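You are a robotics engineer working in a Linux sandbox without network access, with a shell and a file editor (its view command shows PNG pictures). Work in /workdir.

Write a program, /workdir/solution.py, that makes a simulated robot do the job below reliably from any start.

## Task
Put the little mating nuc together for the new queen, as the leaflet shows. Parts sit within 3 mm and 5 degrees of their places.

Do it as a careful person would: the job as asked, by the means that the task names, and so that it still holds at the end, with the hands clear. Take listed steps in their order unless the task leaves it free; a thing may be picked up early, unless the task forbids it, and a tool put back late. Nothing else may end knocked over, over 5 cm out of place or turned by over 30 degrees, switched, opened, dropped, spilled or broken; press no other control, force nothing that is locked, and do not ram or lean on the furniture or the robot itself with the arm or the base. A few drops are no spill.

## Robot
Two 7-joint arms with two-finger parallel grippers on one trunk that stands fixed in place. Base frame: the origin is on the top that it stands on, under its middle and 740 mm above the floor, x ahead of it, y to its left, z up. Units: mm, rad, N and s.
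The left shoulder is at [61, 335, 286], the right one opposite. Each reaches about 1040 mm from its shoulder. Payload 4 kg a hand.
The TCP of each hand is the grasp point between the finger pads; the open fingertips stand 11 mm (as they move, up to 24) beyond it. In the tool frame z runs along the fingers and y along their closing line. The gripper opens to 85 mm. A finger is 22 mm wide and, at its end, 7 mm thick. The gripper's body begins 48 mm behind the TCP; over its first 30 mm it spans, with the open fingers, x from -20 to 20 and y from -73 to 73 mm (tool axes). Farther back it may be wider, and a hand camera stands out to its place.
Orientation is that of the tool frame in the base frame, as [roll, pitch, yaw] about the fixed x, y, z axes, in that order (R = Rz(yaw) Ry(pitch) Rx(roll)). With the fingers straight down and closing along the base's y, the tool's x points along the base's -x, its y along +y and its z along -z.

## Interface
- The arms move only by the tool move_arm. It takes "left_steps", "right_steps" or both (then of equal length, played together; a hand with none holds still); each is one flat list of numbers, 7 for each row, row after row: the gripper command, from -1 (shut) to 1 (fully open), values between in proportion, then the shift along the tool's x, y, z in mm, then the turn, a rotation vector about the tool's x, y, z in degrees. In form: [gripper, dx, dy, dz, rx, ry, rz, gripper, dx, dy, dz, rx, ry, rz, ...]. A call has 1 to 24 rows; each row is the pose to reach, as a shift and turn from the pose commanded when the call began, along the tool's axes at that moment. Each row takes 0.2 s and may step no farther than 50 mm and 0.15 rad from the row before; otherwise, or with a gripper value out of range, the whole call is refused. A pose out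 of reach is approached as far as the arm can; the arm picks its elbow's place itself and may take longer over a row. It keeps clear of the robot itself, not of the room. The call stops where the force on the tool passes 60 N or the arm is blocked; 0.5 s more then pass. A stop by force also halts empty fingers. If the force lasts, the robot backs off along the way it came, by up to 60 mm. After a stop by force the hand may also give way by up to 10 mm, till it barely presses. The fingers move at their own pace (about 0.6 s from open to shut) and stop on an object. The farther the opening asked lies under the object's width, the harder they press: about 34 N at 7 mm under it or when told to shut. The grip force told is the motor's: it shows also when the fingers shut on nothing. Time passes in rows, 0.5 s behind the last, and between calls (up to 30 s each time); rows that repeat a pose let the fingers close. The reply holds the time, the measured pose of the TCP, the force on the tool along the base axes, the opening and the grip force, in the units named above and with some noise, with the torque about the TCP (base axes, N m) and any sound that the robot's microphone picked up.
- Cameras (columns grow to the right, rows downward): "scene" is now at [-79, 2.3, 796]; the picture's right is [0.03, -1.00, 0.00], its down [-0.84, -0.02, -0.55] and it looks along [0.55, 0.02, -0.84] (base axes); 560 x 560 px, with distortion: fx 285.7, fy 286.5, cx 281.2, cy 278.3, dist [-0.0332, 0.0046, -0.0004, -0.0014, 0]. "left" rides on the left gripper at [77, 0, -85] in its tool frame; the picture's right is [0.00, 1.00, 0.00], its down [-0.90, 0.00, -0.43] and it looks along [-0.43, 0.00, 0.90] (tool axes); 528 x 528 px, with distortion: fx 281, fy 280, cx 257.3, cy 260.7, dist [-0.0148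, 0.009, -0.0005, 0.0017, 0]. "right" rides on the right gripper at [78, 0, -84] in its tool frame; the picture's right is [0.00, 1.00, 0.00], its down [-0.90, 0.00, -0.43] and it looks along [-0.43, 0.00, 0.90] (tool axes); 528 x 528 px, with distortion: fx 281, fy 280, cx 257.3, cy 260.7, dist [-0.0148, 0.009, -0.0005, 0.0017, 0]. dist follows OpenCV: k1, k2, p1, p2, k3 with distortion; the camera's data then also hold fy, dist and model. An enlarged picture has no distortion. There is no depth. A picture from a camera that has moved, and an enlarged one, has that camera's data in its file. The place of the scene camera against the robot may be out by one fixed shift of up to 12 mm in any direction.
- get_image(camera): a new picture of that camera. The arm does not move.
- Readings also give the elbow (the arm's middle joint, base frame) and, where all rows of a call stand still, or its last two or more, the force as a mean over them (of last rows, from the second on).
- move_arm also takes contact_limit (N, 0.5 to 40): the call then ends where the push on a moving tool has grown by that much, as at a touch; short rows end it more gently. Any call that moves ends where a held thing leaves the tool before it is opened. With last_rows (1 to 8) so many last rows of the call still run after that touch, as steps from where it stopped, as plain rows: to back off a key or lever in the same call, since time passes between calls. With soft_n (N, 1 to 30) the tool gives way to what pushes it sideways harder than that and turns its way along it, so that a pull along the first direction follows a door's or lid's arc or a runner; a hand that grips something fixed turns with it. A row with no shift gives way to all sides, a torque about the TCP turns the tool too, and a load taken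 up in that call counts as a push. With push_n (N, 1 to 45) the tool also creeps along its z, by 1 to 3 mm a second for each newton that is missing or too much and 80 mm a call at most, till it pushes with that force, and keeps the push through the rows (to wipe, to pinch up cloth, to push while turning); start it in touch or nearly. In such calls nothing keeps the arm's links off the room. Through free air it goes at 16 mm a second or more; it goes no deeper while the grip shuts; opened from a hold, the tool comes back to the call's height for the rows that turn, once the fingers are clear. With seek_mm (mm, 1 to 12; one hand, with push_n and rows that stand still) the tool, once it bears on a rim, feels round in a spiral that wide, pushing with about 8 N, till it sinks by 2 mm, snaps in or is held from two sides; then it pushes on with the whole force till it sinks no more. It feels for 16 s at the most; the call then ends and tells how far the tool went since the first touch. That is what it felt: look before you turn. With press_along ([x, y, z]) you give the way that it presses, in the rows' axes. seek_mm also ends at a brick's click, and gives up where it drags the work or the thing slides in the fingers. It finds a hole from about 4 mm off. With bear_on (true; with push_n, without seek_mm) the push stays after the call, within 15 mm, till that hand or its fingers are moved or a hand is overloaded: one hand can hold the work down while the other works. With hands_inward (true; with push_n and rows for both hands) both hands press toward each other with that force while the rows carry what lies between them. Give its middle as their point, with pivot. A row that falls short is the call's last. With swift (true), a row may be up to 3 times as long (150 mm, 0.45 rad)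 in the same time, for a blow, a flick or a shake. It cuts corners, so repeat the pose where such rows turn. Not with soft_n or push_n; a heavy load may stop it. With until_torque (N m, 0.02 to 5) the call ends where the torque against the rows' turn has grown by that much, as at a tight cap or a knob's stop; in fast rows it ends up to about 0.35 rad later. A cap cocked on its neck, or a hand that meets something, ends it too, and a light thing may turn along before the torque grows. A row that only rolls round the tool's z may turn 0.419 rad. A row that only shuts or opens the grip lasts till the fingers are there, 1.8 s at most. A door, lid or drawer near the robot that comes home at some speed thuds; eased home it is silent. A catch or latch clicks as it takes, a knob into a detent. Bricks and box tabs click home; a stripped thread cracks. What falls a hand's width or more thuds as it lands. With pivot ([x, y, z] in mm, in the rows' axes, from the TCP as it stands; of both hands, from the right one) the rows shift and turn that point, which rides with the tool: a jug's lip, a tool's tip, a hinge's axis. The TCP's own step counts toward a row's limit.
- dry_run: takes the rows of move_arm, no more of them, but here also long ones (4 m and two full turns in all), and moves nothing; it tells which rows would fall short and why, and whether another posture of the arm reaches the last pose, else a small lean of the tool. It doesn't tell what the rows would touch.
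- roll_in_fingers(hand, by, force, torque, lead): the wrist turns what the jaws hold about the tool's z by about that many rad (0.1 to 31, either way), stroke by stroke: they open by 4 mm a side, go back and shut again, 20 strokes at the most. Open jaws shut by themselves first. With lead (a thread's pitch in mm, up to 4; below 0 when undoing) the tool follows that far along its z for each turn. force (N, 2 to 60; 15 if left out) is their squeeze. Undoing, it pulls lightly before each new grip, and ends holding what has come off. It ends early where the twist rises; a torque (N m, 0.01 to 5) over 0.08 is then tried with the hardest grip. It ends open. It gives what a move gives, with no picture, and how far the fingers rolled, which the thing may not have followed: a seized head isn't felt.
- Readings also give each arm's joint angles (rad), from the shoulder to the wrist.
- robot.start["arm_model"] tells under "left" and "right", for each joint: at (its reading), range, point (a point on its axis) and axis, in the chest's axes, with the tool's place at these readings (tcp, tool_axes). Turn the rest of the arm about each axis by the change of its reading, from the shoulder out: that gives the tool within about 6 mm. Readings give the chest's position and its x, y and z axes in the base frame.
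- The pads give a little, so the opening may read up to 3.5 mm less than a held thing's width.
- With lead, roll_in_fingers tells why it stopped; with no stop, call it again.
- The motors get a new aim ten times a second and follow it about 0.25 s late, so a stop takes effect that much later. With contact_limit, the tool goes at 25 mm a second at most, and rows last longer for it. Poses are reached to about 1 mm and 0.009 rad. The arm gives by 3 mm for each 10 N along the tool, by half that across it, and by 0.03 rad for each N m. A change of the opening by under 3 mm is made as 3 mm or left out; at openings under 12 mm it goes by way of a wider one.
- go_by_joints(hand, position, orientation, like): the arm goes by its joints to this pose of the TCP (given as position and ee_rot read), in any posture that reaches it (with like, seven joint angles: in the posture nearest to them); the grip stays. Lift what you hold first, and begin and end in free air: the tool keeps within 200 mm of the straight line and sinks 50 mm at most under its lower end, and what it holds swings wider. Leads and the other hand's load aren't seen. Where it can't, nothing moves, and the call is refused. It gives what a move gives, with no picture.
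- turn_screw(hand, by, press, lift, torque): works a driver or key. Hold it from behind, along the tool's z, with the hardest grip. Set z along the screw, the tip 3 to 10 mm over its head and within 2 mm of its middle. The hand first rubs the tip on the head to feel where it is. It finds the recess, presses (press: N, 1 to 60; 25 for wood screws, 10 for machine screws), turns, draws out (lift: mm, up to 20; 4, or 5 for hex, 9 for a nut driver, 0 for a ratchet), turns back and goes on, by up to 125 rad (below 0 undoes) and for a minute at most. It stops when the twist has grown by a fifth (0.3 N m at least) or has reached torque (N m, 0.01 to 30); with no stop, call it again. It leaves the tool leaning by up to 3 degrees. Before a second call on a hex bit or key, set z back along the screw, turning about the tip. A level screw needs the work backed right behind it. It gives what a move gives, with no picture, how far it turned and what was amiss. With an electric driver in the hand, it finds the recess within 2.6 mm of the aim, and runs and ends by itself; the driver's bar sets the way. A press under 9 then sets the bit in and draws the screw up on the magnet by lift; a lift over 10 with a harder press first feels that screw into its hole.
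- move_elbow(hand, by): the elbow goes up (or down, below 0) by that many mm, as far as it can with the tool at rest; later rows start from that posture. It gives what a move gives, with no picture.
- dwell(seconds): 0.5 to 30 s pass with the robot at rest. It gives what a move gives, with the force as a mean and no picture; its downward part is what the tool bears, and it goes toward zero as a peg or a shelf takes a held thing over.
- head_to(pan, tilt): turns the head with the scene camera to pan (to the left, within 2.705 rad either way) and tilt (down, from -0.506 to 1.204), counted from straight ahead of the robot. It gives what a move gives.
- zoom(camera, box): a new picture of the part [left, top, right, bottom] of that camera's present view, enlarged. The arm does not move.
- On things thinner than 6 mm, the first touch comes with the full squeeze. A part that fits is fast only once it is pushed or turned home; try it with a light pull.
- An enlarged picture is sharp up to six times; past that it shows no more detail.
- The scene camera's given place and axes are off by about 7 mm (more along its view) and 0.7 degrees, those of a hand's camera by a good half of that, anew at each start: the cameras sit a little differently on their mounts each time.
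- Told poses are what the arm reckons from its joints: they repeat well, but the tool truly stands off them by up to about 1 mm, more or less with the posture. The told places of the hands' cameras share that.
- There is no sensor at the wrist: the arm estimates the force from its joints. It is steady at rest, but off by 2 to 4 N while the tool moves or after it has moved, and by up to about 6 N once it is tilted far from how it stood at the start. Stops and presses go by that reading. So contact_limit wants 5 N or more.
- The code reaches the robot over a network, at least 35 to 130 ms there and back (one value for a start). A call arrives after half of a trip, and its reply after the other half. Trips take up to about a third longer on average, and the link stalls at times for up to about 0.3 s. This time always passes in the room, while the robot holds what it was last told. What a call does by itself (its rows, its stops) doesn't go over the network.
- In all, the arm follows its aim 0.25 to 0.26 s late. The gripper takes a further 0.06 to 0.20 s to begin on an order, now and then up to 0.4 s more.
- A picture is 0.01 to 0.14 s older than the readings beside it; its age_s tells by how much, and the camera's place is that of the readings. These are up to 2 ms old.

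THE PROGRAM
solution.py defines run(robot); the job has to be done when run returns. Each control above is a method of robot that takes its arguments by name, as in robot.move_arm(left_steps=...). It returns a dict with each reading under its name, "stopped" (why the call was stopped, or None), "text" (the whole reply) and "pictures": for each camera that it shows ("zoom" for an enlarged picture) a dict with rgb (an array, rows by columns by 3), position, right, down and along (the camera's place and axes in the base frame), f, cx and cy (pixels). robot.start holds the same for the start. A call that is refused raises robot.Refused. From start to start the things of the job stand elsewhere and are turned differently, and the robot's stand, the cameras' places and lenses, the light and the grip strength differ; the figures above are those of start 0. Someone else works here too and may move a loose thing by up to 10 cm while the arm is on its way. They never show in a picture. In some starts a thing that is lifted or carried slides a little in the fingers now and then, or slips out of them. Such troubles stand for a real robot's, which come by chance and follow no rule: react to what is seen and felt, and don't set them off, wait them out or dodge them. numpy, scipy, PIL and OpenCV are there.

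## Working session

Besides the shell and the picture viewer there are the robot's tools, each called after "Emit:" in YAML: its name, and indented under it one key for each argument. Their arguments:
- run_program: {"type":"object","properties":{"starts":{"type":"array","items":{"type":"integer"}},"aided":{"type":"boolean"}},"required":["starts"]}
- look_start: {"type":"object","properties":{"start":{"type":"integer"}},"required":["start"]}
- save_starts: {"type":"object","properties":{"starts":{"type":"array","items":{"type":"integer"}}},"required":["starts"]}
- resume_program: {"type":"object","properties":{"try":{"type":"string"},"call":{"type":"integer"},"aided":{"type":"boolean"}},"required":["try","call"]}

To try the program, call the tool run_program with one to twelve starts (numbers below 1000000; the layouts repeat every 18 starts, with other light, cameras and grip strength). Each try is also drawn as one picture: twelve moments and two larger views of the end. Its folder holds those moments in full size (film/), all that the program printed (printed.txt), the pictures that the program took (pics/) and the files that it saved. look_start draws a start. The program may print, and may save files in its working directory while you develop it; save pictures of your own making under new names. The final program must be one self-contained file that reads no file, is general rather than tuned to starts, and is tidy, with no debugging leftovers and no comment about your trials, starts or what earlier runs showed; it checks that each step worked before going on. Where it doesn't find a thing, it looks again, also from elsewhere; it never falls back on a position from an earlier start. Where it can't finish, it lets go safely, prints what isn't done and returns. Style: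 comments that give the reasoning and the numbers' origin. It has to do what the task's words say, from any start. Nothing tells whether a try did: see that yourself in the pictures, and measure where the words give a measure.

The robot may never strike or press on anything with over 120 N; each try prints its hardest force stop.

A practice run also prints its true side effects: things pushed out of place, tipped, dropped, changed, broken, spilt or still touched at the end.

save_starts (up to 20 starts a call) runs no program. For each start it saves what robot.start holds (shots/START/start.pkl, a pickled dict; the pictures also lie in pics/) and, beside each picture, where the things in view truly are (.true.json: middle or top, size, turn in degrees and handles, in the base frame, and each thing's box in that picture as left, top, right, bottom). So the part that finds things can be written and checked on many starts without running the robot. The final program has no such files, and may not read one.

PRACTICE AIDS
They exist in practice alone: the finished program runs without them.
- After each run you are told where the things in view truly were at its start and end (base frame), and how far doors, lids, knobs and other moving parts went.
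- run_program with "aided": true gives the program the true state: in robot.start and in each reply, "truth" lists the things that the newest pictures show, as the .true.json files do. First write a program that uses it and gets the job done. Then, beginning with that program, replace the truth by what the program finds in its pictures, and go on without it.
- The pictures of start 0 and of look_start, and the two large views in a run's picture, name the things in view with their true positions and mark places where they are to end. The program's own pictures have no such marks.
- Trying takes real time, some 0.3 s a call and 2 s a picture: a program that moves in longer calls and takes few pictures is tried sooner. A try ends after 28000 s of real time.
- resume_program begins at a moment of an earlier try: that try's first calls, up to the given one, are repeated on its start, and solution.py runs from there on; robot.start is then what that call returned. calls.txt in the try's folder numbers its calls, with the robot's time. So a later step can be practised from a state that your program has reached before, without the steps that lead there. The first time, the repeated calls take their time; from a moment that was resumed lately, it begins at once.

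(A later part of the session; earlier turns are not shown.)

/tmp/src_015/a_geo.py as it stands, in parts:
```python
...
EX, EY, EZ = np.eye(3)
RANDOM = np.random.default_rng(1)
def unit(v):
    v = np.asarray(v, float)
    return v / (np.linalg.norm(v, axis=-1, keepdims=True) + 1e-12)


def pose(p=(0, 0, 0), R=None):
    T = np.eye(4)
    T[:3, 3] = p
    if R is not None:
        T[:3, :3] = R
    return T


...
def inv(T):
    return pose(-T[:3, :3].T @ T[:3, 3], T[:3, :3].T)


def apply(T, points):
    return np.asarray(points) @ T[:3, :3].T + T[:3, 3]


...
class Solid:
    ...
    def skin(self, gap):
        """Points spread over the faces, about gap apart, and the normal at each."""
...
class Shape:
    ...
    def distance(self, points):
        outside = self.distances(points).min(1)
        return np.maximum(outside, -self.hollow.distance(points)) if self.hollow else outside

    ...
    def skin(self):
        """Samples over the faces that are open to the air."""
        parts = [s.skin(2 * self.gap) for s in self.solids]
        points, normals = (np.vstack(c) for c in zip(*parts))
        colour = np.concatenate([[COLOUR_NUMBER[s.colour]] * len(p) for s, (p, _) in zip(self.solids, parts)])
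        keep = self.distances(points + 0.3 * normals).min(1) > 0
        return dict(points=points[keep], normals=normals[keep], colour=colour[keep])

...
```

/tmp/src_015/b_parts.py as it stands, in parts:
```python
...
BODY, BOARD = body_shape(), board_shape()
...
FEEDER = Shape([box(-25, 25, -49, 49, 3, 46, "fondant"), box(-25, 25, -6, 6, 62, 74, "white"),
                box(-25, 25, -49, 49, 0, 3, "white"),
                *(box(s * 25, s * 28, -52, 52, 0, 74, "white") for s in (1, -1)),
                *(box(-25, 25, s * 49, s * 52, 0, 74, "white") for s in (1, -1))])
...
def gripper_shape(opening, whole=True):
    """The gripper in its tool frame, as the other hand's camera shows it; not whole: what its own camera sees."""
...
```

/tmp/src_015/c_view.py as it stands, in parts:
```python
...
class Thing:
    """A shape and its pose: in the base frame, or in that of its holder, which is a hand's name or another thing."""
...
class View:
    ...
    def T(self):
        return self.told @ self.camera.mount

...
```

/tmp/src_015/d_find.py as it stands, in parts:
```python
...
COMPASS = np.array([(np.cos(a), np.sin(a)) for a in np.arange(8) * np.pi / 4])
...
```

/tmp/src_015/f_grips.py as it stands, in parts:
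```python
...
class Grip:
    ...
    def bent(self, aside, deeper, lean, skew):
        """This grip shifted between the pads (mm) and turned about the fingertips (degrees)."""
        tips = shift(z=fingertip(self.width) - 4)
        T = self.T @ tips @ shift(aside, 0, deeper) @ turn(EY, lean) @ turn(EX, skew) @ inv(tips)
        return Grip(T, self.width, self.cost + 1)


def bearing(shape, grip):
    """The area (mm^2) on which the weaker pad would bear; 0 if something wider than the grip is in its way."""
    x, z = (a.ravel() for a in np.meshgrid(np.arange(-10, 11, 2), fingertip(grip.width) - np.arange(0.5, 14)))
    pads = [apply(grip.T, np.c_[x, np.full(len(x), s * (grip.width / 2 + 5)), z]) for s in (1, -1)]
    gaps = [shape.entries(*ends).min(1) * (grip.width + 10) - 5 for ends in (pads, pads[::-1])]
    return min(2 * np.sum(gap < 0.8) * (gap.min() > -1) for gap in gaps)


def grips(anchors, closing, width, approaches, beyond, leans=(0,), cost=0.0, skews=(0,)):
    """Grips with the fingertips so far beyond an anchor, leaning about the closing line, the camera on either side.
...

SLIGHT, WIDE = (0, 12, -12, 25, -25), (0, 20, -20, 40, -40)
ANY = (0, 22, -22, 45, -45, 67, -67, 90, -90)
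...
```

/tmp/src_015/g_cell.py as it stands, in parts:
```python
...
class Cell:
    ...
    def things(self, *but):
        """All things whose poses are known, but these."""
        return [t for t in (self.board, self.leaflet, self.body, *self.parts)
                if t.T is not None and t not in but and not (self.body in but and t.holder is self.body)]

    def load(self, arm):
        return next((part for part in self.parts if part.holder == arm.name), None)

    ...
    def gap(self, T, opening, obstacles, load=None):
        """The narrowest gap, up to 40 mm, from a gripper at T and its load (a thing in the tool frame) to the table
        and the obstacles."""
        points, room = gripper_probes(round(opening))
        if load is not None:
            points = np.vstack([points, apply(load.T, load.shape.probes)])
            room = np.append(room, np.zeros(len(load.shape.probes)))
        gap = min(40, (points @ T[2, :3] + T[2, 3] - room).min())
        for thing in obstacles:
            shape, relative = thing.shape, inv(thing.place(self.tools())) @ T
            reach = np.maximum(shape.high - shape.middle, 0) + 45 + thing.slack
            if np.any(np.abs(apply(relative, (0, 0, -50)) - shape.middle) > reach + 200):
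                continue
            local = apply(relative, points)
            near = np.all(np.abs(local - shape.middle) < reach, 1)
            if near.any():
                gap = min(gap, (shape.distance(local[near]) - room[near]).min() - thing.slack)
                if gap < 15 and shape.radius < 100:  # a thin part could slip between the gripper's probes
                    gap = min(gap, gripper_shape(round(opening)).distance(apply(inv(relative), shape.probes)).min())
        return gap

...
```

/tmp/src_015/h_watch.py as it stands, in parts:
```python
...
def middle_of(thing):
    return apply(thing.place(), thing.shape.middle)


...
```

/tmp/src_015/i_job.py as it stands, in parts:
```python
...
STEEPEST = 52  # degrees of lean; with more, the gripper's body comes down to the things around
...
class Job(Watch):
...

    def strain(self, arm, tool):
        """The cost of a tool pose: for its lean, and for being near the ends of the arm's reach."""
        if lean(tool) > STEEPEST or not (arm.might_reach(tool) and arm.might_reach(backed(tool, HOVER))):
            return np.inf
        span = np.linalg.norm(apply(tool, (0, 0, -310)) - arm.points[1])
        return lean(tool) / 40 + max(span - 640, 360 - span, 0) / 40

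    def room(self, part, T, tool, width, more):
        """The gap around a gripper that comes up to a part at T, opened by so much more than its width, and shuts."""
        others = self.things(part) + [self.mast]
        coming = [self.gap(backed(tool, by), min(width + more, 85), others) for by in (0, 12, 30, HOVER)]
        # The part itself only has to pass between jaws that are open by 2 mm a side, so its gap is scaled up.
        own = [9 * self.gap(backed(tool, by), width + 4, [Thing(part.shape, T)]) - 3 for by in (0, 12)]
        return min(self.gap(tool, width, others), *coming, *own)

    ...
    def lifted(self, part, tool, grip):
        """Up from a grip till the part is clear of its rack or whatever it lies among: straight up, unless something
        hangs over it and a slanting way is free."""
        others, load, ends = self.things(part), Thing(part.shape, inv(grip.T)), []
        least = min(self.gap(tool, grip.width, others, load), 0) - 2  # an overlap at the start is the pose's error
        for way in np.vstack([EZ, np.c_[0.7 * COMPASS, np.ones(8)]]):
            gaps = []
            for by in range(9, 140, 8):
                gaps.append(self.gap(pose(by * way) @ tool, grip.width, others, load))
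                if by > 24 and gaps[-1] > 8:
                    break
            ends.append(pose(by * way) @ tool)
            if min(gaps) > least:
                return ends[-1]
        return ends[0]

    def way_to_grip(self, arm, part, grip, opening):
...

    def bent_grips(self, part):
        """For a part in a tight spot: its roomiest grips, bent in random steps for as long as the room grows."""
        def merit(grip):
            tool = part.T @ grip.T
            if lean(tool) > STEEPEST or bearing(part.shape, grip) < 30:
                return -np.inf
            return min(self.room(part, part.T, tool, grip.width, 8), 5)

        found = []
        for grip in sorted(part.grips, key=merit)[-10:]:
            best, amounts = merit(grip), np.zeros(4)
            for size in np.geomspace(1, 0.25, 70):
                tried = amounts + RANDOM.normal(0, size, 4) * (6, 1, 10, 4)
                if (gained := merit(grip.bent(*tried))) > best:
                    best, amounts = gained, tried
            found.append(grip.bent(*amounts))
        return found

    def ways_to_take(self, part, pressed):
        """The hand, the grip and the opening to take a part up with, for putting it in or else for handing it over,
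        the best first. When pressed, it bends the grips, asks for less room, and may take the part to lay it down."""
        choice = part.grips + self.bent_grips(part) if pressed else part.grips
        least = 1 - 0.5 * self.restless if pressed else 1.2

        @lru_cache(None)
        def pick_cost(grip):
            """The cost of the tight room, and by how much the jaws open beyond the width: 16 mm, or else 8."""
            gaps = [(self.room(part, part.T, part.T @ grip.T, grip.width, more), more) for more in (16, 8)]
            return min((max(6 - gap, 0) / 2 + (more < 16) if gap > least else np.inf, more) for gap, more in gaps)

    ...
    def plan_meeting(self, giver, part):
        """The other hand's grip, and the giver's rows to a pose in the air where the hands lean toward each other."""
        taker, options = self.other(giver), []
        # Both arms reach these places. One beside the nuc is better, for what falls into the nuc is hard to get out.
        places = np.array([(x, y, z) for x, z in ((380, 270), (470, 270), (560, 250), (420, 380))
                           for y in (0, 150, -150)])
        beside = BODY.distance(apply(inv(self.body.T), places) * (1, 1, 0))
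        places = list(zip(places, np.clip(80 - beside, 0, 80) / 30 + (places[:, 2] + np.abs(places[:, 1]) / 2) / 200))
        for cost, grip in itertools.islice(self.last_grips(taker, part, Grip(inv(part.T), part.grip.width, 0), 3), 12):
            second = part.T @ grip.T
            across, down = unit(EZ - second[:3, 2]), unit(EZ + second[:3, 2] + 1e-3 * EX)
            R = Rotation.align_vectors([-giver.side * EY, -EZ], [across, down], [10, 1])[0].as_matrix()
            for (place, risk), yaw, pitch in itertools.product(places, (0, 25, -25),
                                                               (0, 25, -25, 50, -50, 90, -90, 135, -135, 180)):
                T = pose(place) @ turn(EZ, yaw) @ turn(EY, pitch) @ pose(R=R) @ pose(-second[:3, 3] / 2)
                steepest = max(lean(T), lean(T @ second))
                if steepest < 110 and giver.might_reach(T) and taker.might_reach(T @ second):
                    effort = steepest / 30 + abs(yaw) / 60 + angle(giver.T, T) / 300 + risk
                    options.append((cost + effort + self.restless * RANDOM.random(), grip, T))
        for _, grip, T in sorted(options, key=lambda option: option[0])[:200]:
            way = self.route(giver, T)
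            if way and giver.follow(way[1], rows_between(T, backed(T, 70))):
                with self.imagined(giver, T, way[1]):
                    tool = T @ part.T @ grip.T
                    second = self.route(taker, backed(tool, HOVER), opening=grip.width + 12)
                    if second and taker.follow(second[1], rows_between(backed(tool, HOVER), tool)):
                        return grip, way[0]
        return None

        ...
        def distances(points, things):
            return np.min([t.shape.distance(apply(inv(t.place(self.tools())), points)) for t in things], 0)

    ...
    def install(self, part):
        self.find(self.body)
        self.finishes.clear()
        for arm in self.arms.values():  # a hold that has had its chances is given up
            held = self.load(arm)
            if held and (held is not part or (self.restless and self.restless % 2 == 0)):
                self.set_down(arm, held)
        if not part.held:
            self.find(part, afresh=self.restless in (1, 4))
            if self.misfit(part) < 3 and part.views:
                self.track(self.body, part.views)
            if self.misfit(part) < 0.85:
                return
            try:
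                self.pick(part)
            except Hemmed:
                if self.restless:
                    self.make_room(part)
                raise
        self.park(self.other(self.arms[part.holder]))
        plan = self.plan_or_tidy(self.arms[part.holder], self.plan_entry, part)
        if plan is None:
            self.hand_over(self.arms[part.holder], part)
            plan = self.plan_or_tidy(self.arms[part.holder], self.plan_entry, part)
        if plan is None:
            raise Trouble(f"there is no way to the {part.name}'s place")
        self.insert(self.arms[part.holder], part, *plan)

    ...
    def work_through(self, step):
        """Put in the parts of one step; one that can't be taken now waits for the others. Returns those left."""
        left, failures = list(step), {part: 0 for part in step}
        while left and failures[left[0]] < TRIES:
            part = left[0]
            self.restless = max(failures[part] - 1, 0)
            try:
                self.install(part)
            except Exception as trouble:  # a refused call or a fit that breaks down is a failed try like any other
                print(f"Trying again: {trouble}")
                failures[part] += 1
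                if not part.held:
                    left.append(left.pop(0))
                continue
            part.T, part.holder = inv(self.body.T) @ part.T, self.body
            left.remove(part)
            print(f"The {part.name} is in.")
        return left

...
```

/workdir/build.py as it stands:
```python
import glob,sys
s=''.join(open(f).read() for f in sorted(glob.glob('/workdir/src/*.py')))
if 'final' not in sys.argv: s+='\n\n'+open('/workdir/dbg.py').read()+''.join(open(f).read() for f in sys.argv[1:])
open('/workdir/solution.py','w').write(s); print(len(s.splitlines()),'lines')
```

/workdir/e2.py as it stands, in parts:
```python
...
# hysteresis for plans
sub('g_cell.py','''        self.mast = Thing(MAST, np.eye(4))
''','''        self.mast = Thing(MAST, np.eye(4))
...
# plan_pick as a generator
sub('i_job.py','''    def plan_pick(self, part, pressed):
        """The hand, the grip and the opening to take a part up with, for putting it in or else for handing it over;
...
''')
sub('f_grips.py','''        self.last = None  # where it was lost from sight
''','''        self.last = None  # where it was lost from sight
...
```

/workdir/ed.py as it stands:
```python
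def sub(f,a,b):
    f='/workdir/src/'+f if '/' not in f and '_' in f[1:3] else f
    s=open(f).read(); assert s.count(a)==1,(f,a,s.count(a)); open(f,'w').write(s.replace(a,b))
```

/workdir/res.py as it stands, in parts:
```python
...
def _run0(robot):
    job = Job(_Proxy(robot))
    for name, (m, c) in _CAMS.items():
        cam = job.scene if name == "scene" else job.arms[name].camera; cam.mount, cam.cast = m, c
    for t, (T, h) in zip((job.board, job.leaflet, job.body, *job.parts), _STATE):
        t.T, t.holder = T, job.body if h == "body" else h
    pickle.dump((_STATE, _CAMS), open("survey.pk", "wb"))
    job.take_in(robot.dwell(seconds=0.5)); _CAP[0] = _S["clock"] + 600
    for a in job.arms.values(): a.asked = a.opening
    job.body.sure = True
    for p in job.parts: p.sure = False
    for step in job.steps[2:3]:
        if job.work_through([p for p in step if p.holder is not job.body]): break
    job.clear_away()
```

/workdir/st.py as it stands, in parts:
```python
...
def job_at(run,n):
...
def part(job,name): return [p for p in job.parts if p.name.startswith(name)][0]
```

```bash
cd /workdir && export OMP_NUM_THREADS=1 OPENBLAS_NUM_THREADS=1 && python - <<'EOF'
from ed import sub
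sub('f_grips.py','''SLIGHT, WIDE = (0''','''def odd_grips(shape, T, count=900):
    """Random grips from above on any two facing surfaces of a shape that lies at T. The broad ones near its middle
    cost the least."""
    found, (points, normals, _), down, depths = [], shape.skin.values(), -T[2, :3], np.arange(0.25, 80, 0.5)
    for i in RANDOM.choice(np.flatnonzero(np.abs(normals @ down) < 0.85), count):
        inside = shape.distances(points[i] - depths[:, None] * normals[i]).min(1) < 0
        widths = depths[1:][inside[:-1] & ~inside[1:]] - 0.25
        if len(widths):
            width = RANDOM.choice(widths)
            anchor, approach = points[i] - width / 2 * normals[i], unit(down - down @ normals[i] * normals[i])
            lean, skew = RANDOM.normal(0, (22, 6))
            pair = grips([anchor], normals[i], width, [approach], RANDOM.uniform(-2, 10), [lean], 5, [skew])
            if (area := bearing(shape, pair[0])) > 45:
                for grip in pair:
                    grip.cost += 200 / area + np.linalg.norm(np.cross(anchor - shape.middle, down)) / 30
                found += pair
    return found


SLIGHT, WIDE = (0''')
sub('i_job.py','''    def bent_grips(self, part):
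        """For a part in a tight spot: its roomiest grips, bent in random steps for as long as the room grows."""
        def merit(grip):
            tool = part.T @ grip.T
            if lean(tool) > STEEPEST or bearing(part.shape, grip) < 30:
                return -np.inf
            return min(self.room(part, part.T, tool, grip.width, 8), 5)

        found = []
        for grip in sorted(part.grips, key=merit)[-10:]:
            best, amounts = merit(grip), np.zeros(4)
''','''    def spare_grips(self, part):
        """For a part that lies awkwardly or in a tight spot: the best of its usual and odd grips, and some of them
        bent in random steps for as long as the room grows."""
        def merit(grip):
            tool = part.T @ grip.T
            if lean(tool) > STEEPEST or bearing(part.shape, grip) < 30:
                return -np.inf
            return min(self.room(part, part.T, tool, grip.width, 8), 5) - grip.cost / 4

        odd = sorted(odd_grips(part.shape, part.T), key=merit)
        found = odd[-40:]
        for grip in sorted(part.grips, key=merit)[-8:] + odd[-6:]:
            best, amounts = merit(grip.bent(0, 0, 0, 0)), np.zeros(4)
''')
sub('i_job.py','part.grips + self.bent_grips(part) if','part.grips + self.spare_grips(part) if')
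sub('i_job.py','When pressed, it bends the grips, asks','When pressed, it tries spare grips, asks')
EOF
grep -n "bent_grips" *.py | head; cat p4.py p7.py; sed -n 70,110p dbg.py
```

```text
solution.py:1710:    def bent_grips(self, part):
solution.py:1731:        choice = part.grips + self.bent_grips(part) if pressed else part.grips
from st import *
job,v=job_at(sys.argv[1],int(sys.argv[2])); p=part(job,sys.argv[3]); L=[]
for i,g in enumerate(p.grips):
    tool=p.T@g.T; st=[job.strain(a,tool) for a in job.arms.values()]
    if lean(tool)<60:
        r=max(job.room(p,p.T,tool,g.width,m) for m in (16,8))
        worst=min((min(job.gap(backed(tool,by),g.width+w,[t]) for by in (0,12,30,55) for w in (0,8)),getattr(t,'name','board')) for t in job.things(p))
        L.append((r,i,g,st,worst))
for r,i,g,st,w in sorted(L,key=lambda x:-x[0])[:10]:
    print(i,g.width,fmt(g.T),'lean %.0f'%lean(p.T@g.T),np.round(st,1),'room %.1f'%r,w[1],'side %.0f'%max(job.side_by_side(g,l) for l in p.grips[:6]))
# continue a real run's state in the offline sim: p7.py RUN VIEW FIRSTSTEP LASTSTEP
import sys
src=open('/workdir/sim.py').read().split("if __name__")[0].replace('from dev import *','')
exec(open('/workdir/dev.py').read()); exec(open('/workdir/st.py').read().replace('from dev import *','')); exec(src)
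RUN,n,a,b=sys.argv[1],*map(int,sys.argv[2:5])
d='/tmp/sim'+RUN[-2:]+sys.argv[2]; os.makedirs(d,exist_ok=True); os.chdir(d); exec(open('/workdir/dbg.py').read())
job,v=job_at(RUN,n); s=Sim(int(RUN.split('start')[1])%18); job.robot=s; s.th=[]
for t in job.things():
    th=Thing(t.shape,t.T if t.held else t.place(),t.holder if t.held else None); th.name=getattr(t,'name','board'); s.th.append(th)
    if t.held: s.hold[t.holder]=th
for h,arm in job.arms.items():
    s.A[h].T,s.A[h].q,s.A[h].opening=arm.T,arm.q,arm.opening; s.mount[h]=arm.camera.mount; arm.camera.cast=Camera(h).cast
s.mount['scene']=job.scene.mount; job.scene.cast=Camera('s').cast; job.body.sure=True
for p in job.parts: p.sure=p.T is not None and tilt(p.T)<5
t0=time.time()
for step in job.steps[a:b]:
    if job.work_through([p for p in step if p.holder is not job.body]): break
job.clear_away(); s.report(); print('cpu %.0f'%(time.time()-t0),d)
    return slip
@_wrap(Job, "try_entry")
def _entry(old, self, arm, part, seat, *a):
    ok = old(self, arm, part, seat, *a)
    _log("   ENTRY", part.name, ok, _f(inv(seat) @ inv(self.body.T) @ arm.T @ part.T))
    return ok
_best_of = best_of
def best_of(thing, poses, views, *a, **k):
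    r = _best_of(thing, poses, views, *a, **k)
    _log("   best", getattr(thing, "name", "board/leaflet"), _who(), " ".join("%.2f" % s for s, _ in r), _f(r[0][1]))
    return r
@_wrap(Watch, "survey")
def _survey(old, self):
    old(self)
    _log("mounts", *[_f(c.mount) + str(np.round(c.cast[:2], 2)) for c in (self.scene, *(a.camera for a in self.arms.values()))])
    pickle.dump((_state(self), {c.name: (c.mount, c.cast) for c in (self.scene, *(a.camera for a in self.arms.values()))}), open("survey.pk", "wb"))
@_wrap(Watch, "inspect")
def _inspect(old, self, part):
    ok = old(self, part)
    for v in part.views:
        pickle.dump(_state(self), open("s%03d.pk" % v.n, "wb"))
    return ok
@_wrap(Job, "ways_to_take")
def _plan(old, self, part, pressed):
    t = time.process_time()
    for arm, grip, opening in old(self, part, pressed):
        _log("== plan", part.name, arm.name, "w", grip.width, opening, "cost %.1f" % grip.cost, _f(grip.T), "lean %.0f" % lean(part.T @ grip.T), "%.1fs" % (time.process_time() - t))
        yield arm, grip, opening
    _log("== no plan", "%.1fs" % (time.process_time() - t))
@_wrap(Job, "install")
def _install(old, self, part):
    _log("==== install", part.name)
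    try:
        return old(self, part)
    except Exception as e:
        _log("!!!!", repr(e))
        if not isinstance(e, Trouble):
            import traceback; _log(traceback.format_exc()); print("EXCEPTION", traceback.format_exc())
        raise
```

```bash
cd /workdir && export OMP_NUM_THREADS=1 OPENBLAS_NUM_THREADS=1 && python - <<'EOF'
from ed import sub
sub('i_job.py','''        """Put in the parts of one step; one that can't be taken now waits for the others. Returns those left."""''','''        """Put in the parts of one step; returns those left. One that can't be taken now waits for the others, unless
        it has fallen into the nuc, where they would press it down."""''')
sub('i_job.py','''                if not part.held:
                    left.append(left.pop(0))''','''                if isinstance(trouble, Hemmed) and self.beside_nuc(middle_of(part)[None])[0] > 0:
                    left.append(left.pop(0))''')
sub('i_job.py','''        beside = BODY.distance(apply(inv(self.body.T), places) * (1, 1, 0))
        places = list(zip(places, np.clip(80 - beside, 0, 80) / 30 + (places[:, 2] + np.abs(places[:, 1]) / 2) / 200))
''','''        risks = np.clip(80 - self.beside_nuc(places), 0, 80) / 30 + (places[:, 2] + np.abs(places[:, 1]) / 2) / 200
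        places = list(zip(places, risks))
''')
sub('i_job.py','''    def strain(self, arm, tool):''','''    def beside_nuc(self, points):
        """How far outside the nuc's footprint these points are; 0 or less in and over it."""
        return BODY.distance(apply(inv(self.body.T), points) * (1, 1, 0) + EZ)

    def strain(self, arm, tool):''')
EOF
python build.py; python p7.py 015_start62 37 1 2 2>&1 | tail -12; grep -n "==\|!!" /tmp/sim6237/log.txt
```

```text
2335 lines
Trying again: the feeder is caught on something
   sim: contact comb frame
   SIM: fell feeder 9.5
Trying again: the feeder is caught on something
   sim: contact comb frame
   SIM: fell feeder 9.25
Trying again: the feeder is caught on something
   sim: contact comb frame
   SIM: fell feeder 9.5
Trying again: the feeder is caught on something
END t=288 pics=41 hits=[] queen  0.0, feeder 311.5, comb f 164.3, comb f 205.8, comb f 252.9, vent s 148.0, entran 171.9, crown  320.9, cork 196.3, cell p 151.6, roof 293.7
cpu 202 /tmp/sim6237
1:==== install feeder
9:== no plan 0.0s
10:== plan feeder left w 74.0 85 cost 9.6 (-38.1 -31.3 37.4|-91.9 -0.0 -86.6) lean 4 12.8s
23:!!!! Trouble('the feeder is caught on something')
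24:==== install feeder
33:== no plan 0.0s
34:== plan feeder left w 74.0 85 cost 8.9 (39.5 18.2 36.8|-89.0 -0.0 89.2) lean 2 13.0s
47:!!!! Trouble('the feeder is caught on something')
48:==== install feeder
73:== no plan 0.0s
74:== plan feeder left w 74.0 85 cost 9.3 (-34.9 -13.7 36.1|-83.8 0.0 -80.1) lean 12 12.9s
85:!!!! Trouble('the feeder is caught on something')
86:==== install feeder
95:== no plan 0.0s
96:== plan feeder left w 74.0 85 cost 8.5 (-33.9 -11.9 36.3|84.3 0.0 87.6) lean 7 12.9s
107:!!!! Trouble('the feeder is caught on something')
108:==== install feeder
117:== no plan 0.0s
118:== plan feeder right w 74.0 85 cost 9.7 (37.2 -31.4 36.4|-87.0 -0.0 85.8) lean 5 9.4s
128:!!!! Trouble('the feeder is caught on something')
129:==== install feeder
153:== no plan 0.0s
154:== plan feeder left w 74.0 85 cost 10.1 (-30.8 -48.3 37.2|92.1 -0.0 82.0) lean 8 11.9s
165:!!!! Trouble('the feeder is caught on something')
166:==== install feeder
175:== no plan 0.0s
176:== plan feeder left w 74.0 85 cost 10.2 (33.9 37.6 36.5|-86.5 0.0 97.0) lean 8 14.3s
187:!!!! Trouble('the feeder is caught on something')
188:==== install feeder
197:== no plan 0.0s
198:== plan feeder left w 74.0 85 cost 9.1 (-33.8 -18.9 37.2|91.3 0.0 94.1) lean 4 12.0s
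209:!!!! Trouble('the feeder is caught on something')
210:==== install feeder
219:== no plan 0.0s
220:== plan feeder left w 74.0 85 cost 8.8 (38.2 18.5 37.2|91.0 0.0 -89.4) lean 1 10.8s
231:!!!! Trouble('the feeder is caught on something')
```

Emit:
save_starts:
  starts: [55,62]

```text
shots/55: start.pkl, pics/000_scene.true.json, pics/000_right.true.json, pics/000_left.true.json
shots/62: start.pkl, pics/000_scene.true.json, pics/000_right.true.json, pics/000_left.true.json
```

```bash
cd /workdir && export OMP_NUM_THREADS=1 OPENBLAS_NUM_THREADS=1 && python ov.py 015_start62 27 28 36 37; cat mkres.py | head -20; sed -n 10,23p /tmp/sim6237/log.txt | cut -c1-200
```

```text
# mkres.py RUN VIEW FIRSTSTEP LASTSTEP : writes res.py, a harness that goes on from that view of a stored run
import sys,pickle,base64,zlib,re,os,numpy as np
run,n,a,b=sys.argv[1],*map(int,sys.argv[2:5]); d='runs/'+run
st=pickle.load(open('shots/%s/start.pkl'%run.split('start')[1],'rb'))
for p in st['pictures'].values(): p['rgb']=np.zeros(p['rgb'].shape,np.uint8)
st={k:v for k,v in st.items() if k!='truth'}
f=f'{d}/s{n:03d}.pk'; state=pickle.load(open(f,'rb')) if os.path.exists(f) else pickle.load(open(f'{d}/v{n:03d}.pk','rb'))['state']
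blob=base64.b64encode(zlib.compress(pickle.dumps((st,state,pickle.load(open(d+'/survey.pk','rb'))[1])))).decode()
zooms=[int(l.split()[0]) for l in open(d+'/calls.txt') if l.split()[-1]=='zoom']
print('resume at call',zooms[n-1]-1)
open('res.py','w').write('''
import base64, zlib
_ST, _STATE, _CAMS = pickle.loads(zlib.decompress(base64.b64decode("%s")))
_CAP[0] = 1e9
class _Proxy:
    def __init__(self, r): self._r, self.start = r, _ST
    def __getattr__(self, k): return getattr(self._r, k)
def _run0(robot):
    job = Job(_Proxy(robot))
    for name, (m, c) in _CAMS.items():
== plan feeder left w 74.0 85 cost 9.6 (-38.1 -31.3 37.4|-91.9 -0.0 -86.6) lean 4 12.8s
#5 t7 r travel<park<reach_for<pick n=9 (440.1 -420.0 349.9|-180.0 0.0 30.0) err [ 0.1  0.  -0.1] 0.03 F [0 0 0] o85.0 [-0.4  0.2 -0.2  1.5  0.   1.4  0.7] 
#8 t18 l travel<reach_for<pick n=46 (224.5 -150.4 130.1|178.6 3.7 -167.4) err [ 0.1 -0.1  0. ] 0.03 F [0 0 0] o85.0 [ 0.8  0.8 -0.8  1.5  0.7  1.2  1.1] 
#9 view 3 left pick
   track feeder 0.55 d0.0 (250.2 -105.3 36.9|24.0 89.5 -53.3)  inbody (-247.3 13.6 27.1|23.2 89.5 -99.2)
#10 t20 l close_on<pick n=2 (226.3 -149.0 97.1|178.6 3.7 -167.4) err [-0.1  0.1 -0.1] 0.04 F [0 0 0] o85.0  
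#11 t21 l feel_to<close_on<pick n=5 (227.7 -148.3 75.2|178.6 3.7 -167.4) err [ 0.1 -0.  -0. ] 0.00 F [0 0 0] o85.0  
#12 t23 l feel_to<close_on<pick n=6 (228.0 -148.0 67.2|178.6 3.7 -167.4) err [-0.1 -0.   0.1] 0.00 F [0 0 0] o85.0  
#13 t24 l close_on<pick n=1 (227.8 -148.2 71.8|178.6 3.7 -167.4) err [ 0.1 -0.   0. ] 0.00 F [0 0 0] o85.0  
#14 t25 l jaws<close_on<pick n=1 (227.8 -148.2 71.8|178.6 3.7 -167.4) err [0. 0. 0.] 0.00 F [0 0 0] o73.3  
#15 t26 l feel_to<pick n=3 (227.8 -148.2 81.1|178.6 3.7 -167.4) err [ 0.   0.  -5.7] 0.00 F [0 0 0] o73.3  STOP the force on the tool changed by as much as was asked
#16 t26 l jaws<let_go<pick n=1 (227.8 -148.2 81.1|178.6 3.7 -167.4) err [0. 0. 0.] 0.00 F [0 0 0] o85.0  
#17 t28 l let_go<pick n=4 (224.6 -150.2 136.0|178.6 3.7 -167.4) err [-0.1  0.1  0. ] 0.00 F [0 0 0] o85.0  
!!!! Trouble('the feeder is caught on something')
```

View /workdir/m.png

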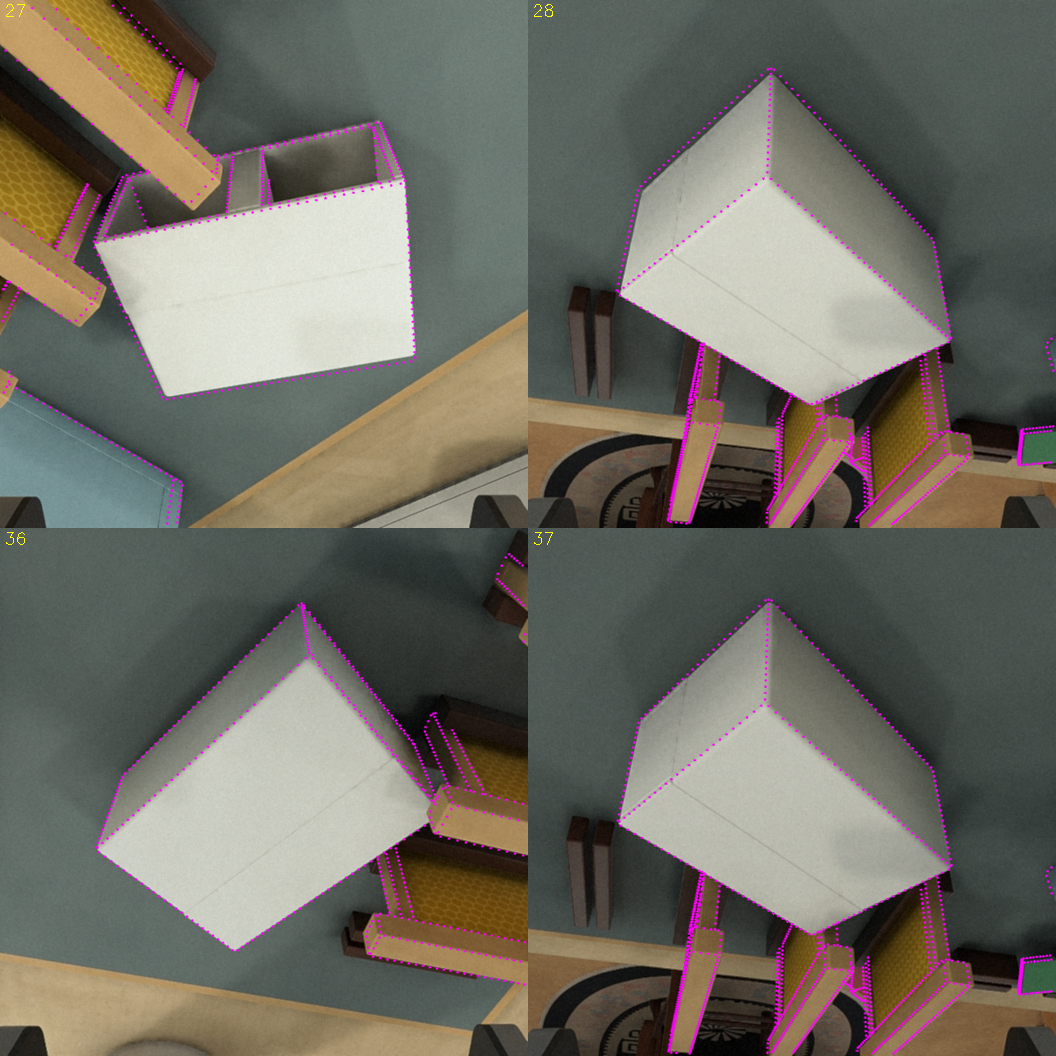

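```bash
cd /workdir && export OMP_NUM_THREADS=1 OPENBLAS_NUM_THREADS=1 && python - <<'EOF'
from ed import sub
sub('i_job.py','''        others, load, ends = self.things(part), Thing(part.shape, inv(grip.T)), []
        least = min(self.gap(tool, grip.width, others, load), 0) - 2  # an overlap at the start is the pose's error
        for way in np.vstack([EZ, np.c_[0.7 * COMPASS, np.ones(8)]]):
            gaps = []
            for by in range(9, 140, 8):
                gaps.append(self.gap(pose(by * way) @ tool, grip.width, others, load))
                if by > 24 and gaps[-1] > 8:
                    break
            ends.append(pose(by * way) @ tool)
            if min(gaps) > least:
                return ends[-1]
        return ends[0]
''','''        others, load, best, end = self.things(part), Thing(part.shape, inv(grip.T)), -np.inf, None
        for way in np.vstack([EZ, np.c_[0.4 * COMPASS, np.ones(8)], np.c_[0.9 * COMPASS, np.ones(8)]]):
            least = 2
            for by in range(3, 140, 4):
                gap = self.gap(pose(by * way) @ tool, grip.width, others, load)
                least = min(least, gap)
                if least <= best or (by > 24 and gap > 8):
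                    break
            if least > best:  # a slanting way has to be better than straight up by more than the poses' error
                best, end = least + (1.5 if end is None else 0), pose(by * way) @ tool
        return end
''')
EOF
python build.py; cat > q14.py <<'EOF'
from st import *
job,v=job_at('015_start62',37)
for p in job.parts:
    if p.holder is None:
        g=min(p.grips,key=lambda g:lean(p.T@g.T)+10*g.cost) if p.shape is not FEEDER else min(odd_grips(p.shape,p.T),key=lambda g:g.cost)
        t=time.time(); tool=p.T@g.T; print(p.name,np.round(job.lifted(p,tool,g)[:3,3]-tool[:3,3]),'%.2f'%(time.time()-t))
EOF
python q14.py; python p7.py 015_start62 37 1 2 2>&1 | tail -5; grep -n "==\|!!" /tmp/sim6237/log.txt
```

```text
2334 lines
feeder [-12.   0.  31.] 0.17
comb frame [ 0.  0. 35.] 0.09
comb frame [ 0.  0. 67.] 0.08
comb frame [ 0.  0. 27.] 0.05
vent slide [ 0.  0. 27.] 0.15
entrance slide [24.  0. 27.] 0.16
crown board [ 0.  0. 27.] 0.09
cork [ 0.  0. 27.] 0.12
cell plug [ 0.  0. 51.] 0.21
roof [ 0.  0. 27.] 0.07
Trying again: the feeder is caught on something
   sim: contact nuc body
The feeder is in.
END t=151 pics=29 hits=[] queen  0.0, feeder 0.2, comb f 164.3, comb f 205.8, comb f 252.9, vent s 148.0, entran 171.9, crown  320.9, cork 196.3, cell p 151.6, roof 293.7
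cpu 98 /tmp/sim6237
1:==== install feeder
9:== no plan 0.0s
10:== plan feeder left w 74.0 85 cost 9.6 (-38.1 -31.3 37.4|-91.9 -0.0 -86.6) lean 4 14.3s
23:!!!! Trouble('the feeder is caught on something')
24:==== install feeder
33:== no plan 0.0s
34:== plan feeder left w 74.0 85 cost 8.9 (39.5 18.2 36.8|-89.0 -0.0 89.2) lean 2 13.5s
47:!!!! Trouble('the feeder is caught on something')
48:==== install feeder
73:== no plan 0.0s
74:== plan feeder left w 74.0 85 cost 9.3 (-34.9 -13.7 36.1|-83.8 0.0 -80.1) lean 12 11.8s
```

```bash
cd /workdir && export OMP_NUM_THREADS=1 OPENBLAS_NUM_THREADS=1 && sed -n 18,22p /tmp/sim6237/log.txt | cut -c1-170; python mkres.py 015_start62 28 1 2 && python build.py res.py
```

```text
#13 t24 l close_on<pick n=1 (227.8 -148.2 71.8|178.6 3.7 -167.4) err [ 0.1 -0.   0. ] 0.00 F [0 0 0] o85.0  
#14 t25 l jaws<close_on<pick n=1 (227.8 -148.2 71.8|178.6 3.7 -167.4) err [0. 0. 0.] 0.00 F [0 0 0] o73.3  
#15 t26 l feel_to<pick n=3 (227.8 -148.2 81.1|178.6 3.7 -167.4) err [ 0.   0.  -5.7] 0.00 F [0 0 0] o73.3  STOP the force on the tool changed by as much as was asked
#16 t26 l jaws<let_go<pick n=1 (227.8 -148.2 81.1|178.6 3.7 -167.4) err [0. 0. 0.] 0.00 F [0 0 0] o85.0  
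#17 t28 l let_go<pick n=4 (224.6 -150.2 136.0|178.6 3.7 -167.4) err [-0.1  0.1  0. ] 0.00 F [0 0 0] o85.0  
resume at call 78
2355 lines
```

```bash
cd /workdir && export OMP_NUM_THREADS=1 OPENBLAS_NUM_THREADS=1 && python - <<'EOF'
from ed import sub
sub('g_cell.py','''                if gap < 15 and shape.radius < 100:  # a thin part could slip between the gripper's probes
                    gap = min(gap, gripper_shape(round(opening)).distance(apply(inv(relative), shape.probes)).min())
''','''                if gap < 15 and shape.radius < 100:  # a thin part could slip between those probes
                    theirs = apply(inv(relative), shape.probes)
                    gap = min(gap, gripper_shape(round(opening)).distance(theirs).min())
                    if load is not None:
                        gap = min(gap, load.shape.distance(apply(inv(load.T), theirs)).min())
''')
EOF
python build.py; python q14.py;  python build.py res.py
```

```text
2337 lines
feeder [-12.   0.  31.] 0.26
comb frame [ 0.  0. 35.] 0.09
comb frame [ 0.  0. 67.] 0.10
comb frame [ 0.  0. 27.] 0.05
vent slide [ 0.  0. 27.] 0.16
entrance slide [24.  0. 27.] 0.17
crown board [ 0.  0. 27.] 0.09
cork [ 0.  0. 27.] 0.08
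cell plug [ 0.  0. 51.] 0.15
roof [ 0.  0. 27.] 0.07
2358 lines
```

Emit:
resume_program:
  try: "015_start62"
  call: 78

```text
start 62: the program ran to its end; ended at 248 s after 44 calls; force stops 0; side effects: none; picture: runs/017_start62/film.png
truly, at the start (base frame, mm): nuc body middle [438.0, 57.0, 63.0], turned 45.0 degrees; queen excluder middle [277.0, -275.0, 52.0], turned 45.0 degrees; fondant feeder middle [166.0, -129.0, 46.0], turned -53.0 degrees; comb frame middle [400.0, -152.0, 48.0], turned 45.0 degrees; comb frame middle [359.0, -193.0, 48.0], turned 45.0 degrees; comb frame middle [317.0, -234.0, 48.0], turned 45.0 degrees; entrance slide middle [484.0, -188.0, 7.0], turned 103.0 degrees; vent slide middle [498.0, -64.0, 20.0], turned 165.0 degrees; crown board middle [727.0, 157.0, 28.0], turned 45.0 degrees; cell plug middle [537.0, -6.0, 26.0], turned 170.0 degrees; feed hole cork middle [639.0, 23.0, 33.0], turned 45.0 degrees; nuc roof middle [610.0, 274.0, 36.0], turned 45.0 degrees; nuc leaflet middle [196.0, 209.0, 133.0], turned 38.0 degrees; nuc board middle [470.0, 25.0, 16.0], turned 45.0 degrees
truly, at the end (base frame, mm): nuc body middle [438.0, 57.0, 63.0], turned 45.0 degrees; queen excluder middle [453.0, 78.0, 64.0], turned 45.0 degrees; fondant feeder middle [480.0, 106.0, 58.0], turned -135.0 degrees; comb frame middle [400.0, -152.0, 48.0], turned 45.0 degrees; comb frame middle [358.0, -193.0, 48.0], turned 45.0 degrees; comb frame middle [317.0, -234.0, 48.0], turned 45.0 degrees; entrance slide middle [484.0, -188.0, 7.0], turned 103.0 degrees; vent slide middle [498.0, -64.0, 20.0], turned 165.0 degrees; crown board middle [727.0, 157.0, 28.0], turned 45.0 degrees; cell plug middle [537.0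, -6.0, 26.0], turned 170.0 degrees; feed hole cork middle [639.0, 23.0, 33.0], turned 45.0 degrees; nuc roof middle [610.0, 274.0, 36.0], turned 45.0 degrees; red t-shirt middle [599.0, 554.0, 32.0], its own corners (two of the hem, then the upper outer ends) [[659.0, 502.0, 1.0], [601.0, 546.0, 1.0], [634.0, 659.0, 1.0], [584.0, 461.0, 1.0]], the middle of its top edge [556.0, 629.0, 5.0], 20% lying open; nuc leaflet middle [196.0, 209.0, 133.0], turned 38.0 degrees
The feeder is in.
```

```bash
cd /workdir && export OMP_NUM_THREADS=1 OPENBLAS_NUM_THREADS=1 && sed -i 's/    for p in job.parts: p.sure = False/    for p in job.parts: p.sure, p.last = False, middle_of(job.body) if p.T is None else None/' mkres.py && python mkres.py 015_start55 28 2 3 && python build.py res.py
```

```text
resume at call 86
2358 lines
```

Emit:
resume_program:
  try: "015_start55"
  call: 86

```text
start 55: the program ran to its end; ended at 669 s after 296 calls; force stops 0; side effects: none; picture: runs/018_start55/film.png
truly, at the start (base frame, mm): nuc body middle [503.0, 34.0, 63.0], turned 45.0 degrees; queen excluder middle [277.0, -275.0, 52.0], turned 45.0 degrees; fondant feeder middle [178.0, -113.0, 46.0], turned -58.0 degrees; comb frame middle [400.0, -152.0, 48.0], turned 45.0 degrees; comb frame middle [359.0, -193.0, 48.0], turned 45.0 degrees; comb frame middle [318.0, -234.0, 48.0], turned 45.0 degrees; entrance slide middle [492.0, -132.0, 46.0], turned 45.0 degrees; vent slide middle [545.0, -79.0, 46.0], turned 45.0 degrees; crown board middle [727.0, 157.0, 28.0], turned 45.0 degrees; cell plug middle [590.0, -25.0, 28.0], turned 45.0 degrees; feed hole cork middle [639.0, 23.0, 33.0], turned 45.0 degrees; nuc roof middle [609.0, 274.0, 36.0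], turned 45.0 degrees; nuc leaflet middle [306.0, 272.0, 133.0], turned 46.0 degrees; nuc board middle [470.0, 25.0, 16.0], turned 45.0 degrees
truly, at the end (base frame, mm): nuc body middle [504.0, 33.0, 63.0], turned 46.0 degrees; queen excluder middle [520.0, 54.0, 64.0], turned 46.0 degrees; fondant feeder middle [545.0, 79.0, 58.0], turned -134.0 degrees; comb frame middle [451.0, -16.0, 67.0], turned 46.0 degrees; comb frame middle [476.0, 10.0, 67.0], turned 46.0 degrees; comb frame middle [501.0, 36.0, 67.0], turned 46.0 degrees; entrance slide middle [492.0, -132.0, 46.0], turned 45.0 degrees; vent slide middle [545.0, -79.0, 46.0], turned 45.0 degrees; crown board middle [727.0, 157.0, 28.0], turned 45.0 degrees; cell plug middle [590.0, -25.0, 28.0], turned 45.0 degrees; feed hole cork middle [639.0, 23.0, 33.0], turned 45.0 degrees; nuc roof middle [609.0, 274.0, 36.0], turned 45.0 degrees; nuc leaflet middle [306.0, 272.0, 133.0], turned 46.0 degrees; red t-shirt middle [599.0, 554.0, 32.0], its own corners (two of the hem, then the upper outer ends) [[658.0, 502.0, 1.0], [601.0, 546.0, 1.0], [634.0, 659.0, 1.0], [584.0, 461.0, 1.0]], the middle of its top edge [556.0, 629.0, 5.0], 20% lying open
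Trying again: the comb frame does not go in
Trying again: the comb frame does not go in
The comb frame is in.
The comb frame is in.
The comb frame is in.
```

```bash
cd /workdir && export OMP_NUM_THREADS=1 OPENBLAS_NUM_THREADS=1 && python lg.py 018_start55; python lg.py 018_start55 0 48 | cut -c1-230
```

```text
0 comb frame t 188 371 entries 31 'the comb frame does not go in'
1 comb frame t 375 534 entries 29 'the comb frame does not go in'
2 comb frame t 536 577 entries 5 
3 comb frame t 581 620 entries 3 
4 comb frame t 624 669 entries 3 

comb frame v1r v2r
 best comb frame spot 0.54 0.17 0.12 0.08 0.08 0.02 0.01 (444.3 -14.5 63.4|79.5 25.5 155.0) v3r v4r
 best comb frame inspect 0.30 0.20 0.19 0.03 0.02 (445.4 -14.1 62.4|78.3 27.7 153.1)
 best comb frame inspect 0.30 0.20 0.08 0.08 (445.3 -14.2 62.4|78.4 27.7 153.1)
 best comb frame inspect 0.30 0.20 0.08 0.08 (445.4 -14.2 62.4|78.4 27.7 153.1)
== no plan 0.8s
== plan comb frame right w 8 16 cost 5.0 (-4.9 68.9 20.0|13.8 -85.2 90.0) lean 21 20.0s
#13 t236 r travel<reach_for n=21 err [ 0.2 -0.5 -0.3] 0.42 F [ 0.8 -1. 0.3] o15.6  v5r 0.50 d0.6 (445.5 -14.7 62.6|78.5 27.9 153.4) inbody (-75.7 3.4 52.6|78.4 27.9 108.0)
#15 t237 r close_on n=2 err [-0.4 -0. -0.2] 0.11 F [ 0.6 -1.7 3.1] o15.6 
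#16 t239 r feel_to n=5 err [-0.4 0.3 -0.1] 0.00 F [ 0.6 -1. 3.6] o15.6 
#17 t240 r feel_to n=3 err [ 1.2 -0.3 -0. ] 0.00 F [ 0.2 -0.5 2.1] o15.6 
#18 t241 r close_on n=1 err [ 0.1 0.2 -0.3] 0.00 F [ 0.3 -0.6 2. ] o15.6 
#19 t242 r jaws n=1 err [ 0.1 -0.1 2.2] 0.46 F [ 2.1 -0.7 4.4] o8.8 
#20 t243 r feel_to n=3 err [-0.6 0.3 -1.4] 0.46 F [ 1.7 -1.5 0. ] o8.1 
#21 t245 r travel n=4 err [-0.1 -0.7 -0.6] 0.36 F [ 1.4 -0.2 -0.5] o8.1  v6r 0.12 d1.3 slid (-2.1 -0.0 -2.4|-0.0 0.3 -0.0) inbody (-76.4 0.7 151.5|77.7 28.4 107.3)
#23 t251 r travel n=8 err [1.2 1.5 0.1] 0.25 F [ 1.3 -4.2 0.9] o8.1  v7r 0.09 d0.1 slid (-2.2 -0.1 -2.4|-0.0 0.3 -0.0) inbody (-100.7 -191.2 176.1|46.3 10.0 125.2)
#25 t255 l travel n=12 err [ 0.4 0.9 -0.3] 0.29 F [-1.3 -1.7 2.9] o23.7  v8l 0.40 d25.5 (567.0 -173.0 186.4|46.3 7.5 -174.4) inbody (-103.3 -194.2 176.4|46.2 7.6 140.2)
#27 t257 l close_on n=3 err [0.3 0.2 0.6] 0.39 F [-2.1 -1.6 3.6] o23.7 
#28 t258 l feel_to n=5 err [-0.3 0.3 -1. ] 0.07 F [-0.8 -0.5 4.5] o23.7 
#29 t260 l jaws n=1 err [-0.3 -0.3 0.3] 0.31 F [0.7 0.7 4.2] o12.7 
#30 t262 r jaws n=1 err [ 0.1 -0.6 0.1] 0.43 F [ 2.4 -3.1 0.5] o19.6 
#31 t263 r hand_over n=4 err [ 0. -0.2 1. ] 0.08 F [ 3. -0.9 0.9] o19.6  v9l 0.27 d0.2 slid (0.7 -0.0 -0.5|-0.0 -0.1 -0.0) inbody (-105.0 -194.1 176.3|46.1 7.4 139.9)
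#34 t268 l travel n=8 err [-0.2 -0.3 0.6] 0.23 F [-0.9 -1.2 1.2] o12.0  v10l 0.37 d0.1 slid (0.7 0.0 -0.5|0.0 -0.1 0.0) inbody (-72.3 -0.3 129.6|0.2 0.1 -179.9) |b 0.39 d1.0
#36 t273 l feel_to<lower n=17 err [-0.2 -0.2 -1. ] 0.06 F [-1.7 -0.8 3.6] o12.0  v11l v12l 0.40 d0.6 slid (0.1 0.1 -0.6|0.0 -0.1 0.0) inbody (-72.4 0.5 47.1|0.1 -0.0 -179.8) |b 0.32 d0.5
#39 t275 l feel_to<lower n=2 err [-0.5 0.5 -0. ] 0.00 F [-1.4 -0.9 3.3] o12.0 
#40 t277 l feel_to<lower n=3 err [ 0.5 -0.7 0.2] 0.00 F [-0.4 0.5 2.9] o12.0  v13l 0.32 d0.6 slid (0.7 0.1 -0.5|0.0 -0.1 0.0) inbody (-72.1 -1.4 36.0|-0.0 -0.0 -179.8) |b 0.29 d0.6
#42 t279 l feel_to<lower n=5 err [-0.3 0.8 0. ] 0.00 F [0.1 0.8 4.6] o12.0 
#43 t281 l feel_to<lower n=6 err [-0.4 -0.6 -0.3] 0.00 F [-0.1 -1. 2.9] o12.0 
 ENTRY comb frame False (0.8 0.1 -5.3|-0.1 -0.0 0.2)
#44 t282 l rise_to n=5 err [0.3 0.3 0.4] 0.00 F [-0.6 -0.4 0.2] o12.0  v14l 0.32 d0.1 slid (0.6 0.1 -0.5|0.0 -0.1 0.0) inbody (-72.4 -0.2 54.4|-0.1 -0.0 -179.8) |b 0.30 d0.4
#46 t284 l feel_to<lower n=2 err [ 0.3 -0.2 -0.2] 0.00 F [0.1 0.6 1.9] o12.0  v15l v16l 0.41 d0.6 slid (0.1 0.1 -0.6|0.0 -0.1 0.0) inbody (-72.0 0.1 47.9|0.1 -0.0 -179.8) |b 0.30 d0.3
#49 t286 l feel_to<lower n=2 err [-0.1 0.5 0.1] 0.00 F [-0.9 -0.9 0.7] o12.0 
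#50 t287 l feel_to<lower n=3 err [-0. -0.7 0.3] 0.00 F [-1.4 0.1 3.1] o12.0  v17l 0.33 d0.6 slid (0.7 0.1 -0.5|0.0 -0.1 0.0) inbody (-72.5 -1.1 36.1|0.0 -0.0 -179.8) |b 0.30 d0.2
#52 t289 l feel_to<lower n=5 err [ 0.1 0.2 -0.7] 0.00 F [-0.2 -0.3 2.6] o12.0 
#53 t291 l feel_to<lower n=6 err [ 0.1 0.2 -0.3] 0.00 F [-0.3 -0.4 4.5] o12.0 
 ENTRY comb frame False (-0.1 -0.1 -5.3|-0.0 -0.0 0.1)
#54 t293 l rise_to n=5 err [-0.1 0.2 1. ] 0.00 F [-0.7 0.5 0.4] o12.0  v18l v19r |b 0.38 d1.1 0.38 d2.8 SLIP 2.8 JOINT slid (0.5 0.1 -2.7|0.0 0.4 -0.0) inbody (-72.2 -0.5 56.8|0.6 -0.1 -179.7)
#58 t299 l feel_to<lower n=2 err [-0.1 -0.2 -0.1] 0.28 F [-0.5 1.8 2.8] o12.0  v20l v21l v22r |b 0.40 d1.1 0.47 d0.6 JOINT slid (-0.0 0.1 -2.5|0.0 0.5 0.0) inbody (-72.2 0.3 47.5|-0.0 -0.0 -179.8)
#62 t302 l feel_to<lower n=2 err [ 0.1 -0.2 -0.2] 0.00 F [-0.8 0.9 2.8] o12.0 
#63 t303 l feel_to<lower n=3 err [0. 0.9 0.2] 0.00 F [ 0.4 -1.1 3.3] o12.0  v23l v24r |b 0.39 d1.2 0.42 d0.2 JOINT slid (0.1 0.2 -2.3|0.0 0.5 -0.0) inbody (-71.8 0.6 35.9|-0.0 -0.0 -179.8)
#66 t306 l feel_to<lower n=5 err [-0. -0.6 -0.1] 0.00 F [-0.8 0.6 3.1] o12.0 
#67 t308 l feel_to<lower n=6 err [-0.2 -0.5 0.2] 0.00 F [ 1.6 -0.4 3.4] o12.0 
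 ENTRY comb frame False (0.5 0.1 -4.8|-0.0 -0.0 0.2)
#68 t310 l rise_to n=4 err [0.7 0.6 0.4] 0.00 F [-1.6 -0.5 -0.3] o12.0  v25l v26r |b 0.39 d1.1 0.38 d0.4 JOINT slid (0.2 0.2 -2.7|0.1 0.4 -0.0) inbody (-71.7 -0.1 54.9|-0.0 -0.0 -179.8)
#71 t312 l feel_to<lower n=2 err [-0.6 -0.3 -0.5] 0.00 F [-1.1 -1.1 3.1] o12.0  v27l v28l v29r |b 0.39 d0.9 0.47 d0.2 JOINT slid (0.0 0.2 -2.5|0.0 0.5 0.0) inbody (-72.4 1.2 47.6|-0.0 -0.0 -179.8)
#75 t316 l feel_to<lower n=2 err [ 0.5 -0.1 0.8] 0.00 F [ 0.2 -0.1 2.1] o12.0 
#76 t317 l feel_to<lower n=3 err [-0.2 -0. -0.5] 0.00 F [-0.2 -2. 1.4] o12.0  v30l v31r |b 0.40 d0.9 0.44 d0.4 JOINT slid (0.0 0.2 -2.1|0.1 0.5 -0.0) inbody (-72.1 0.9 34.4|0.0 0.0 -179.8)
```

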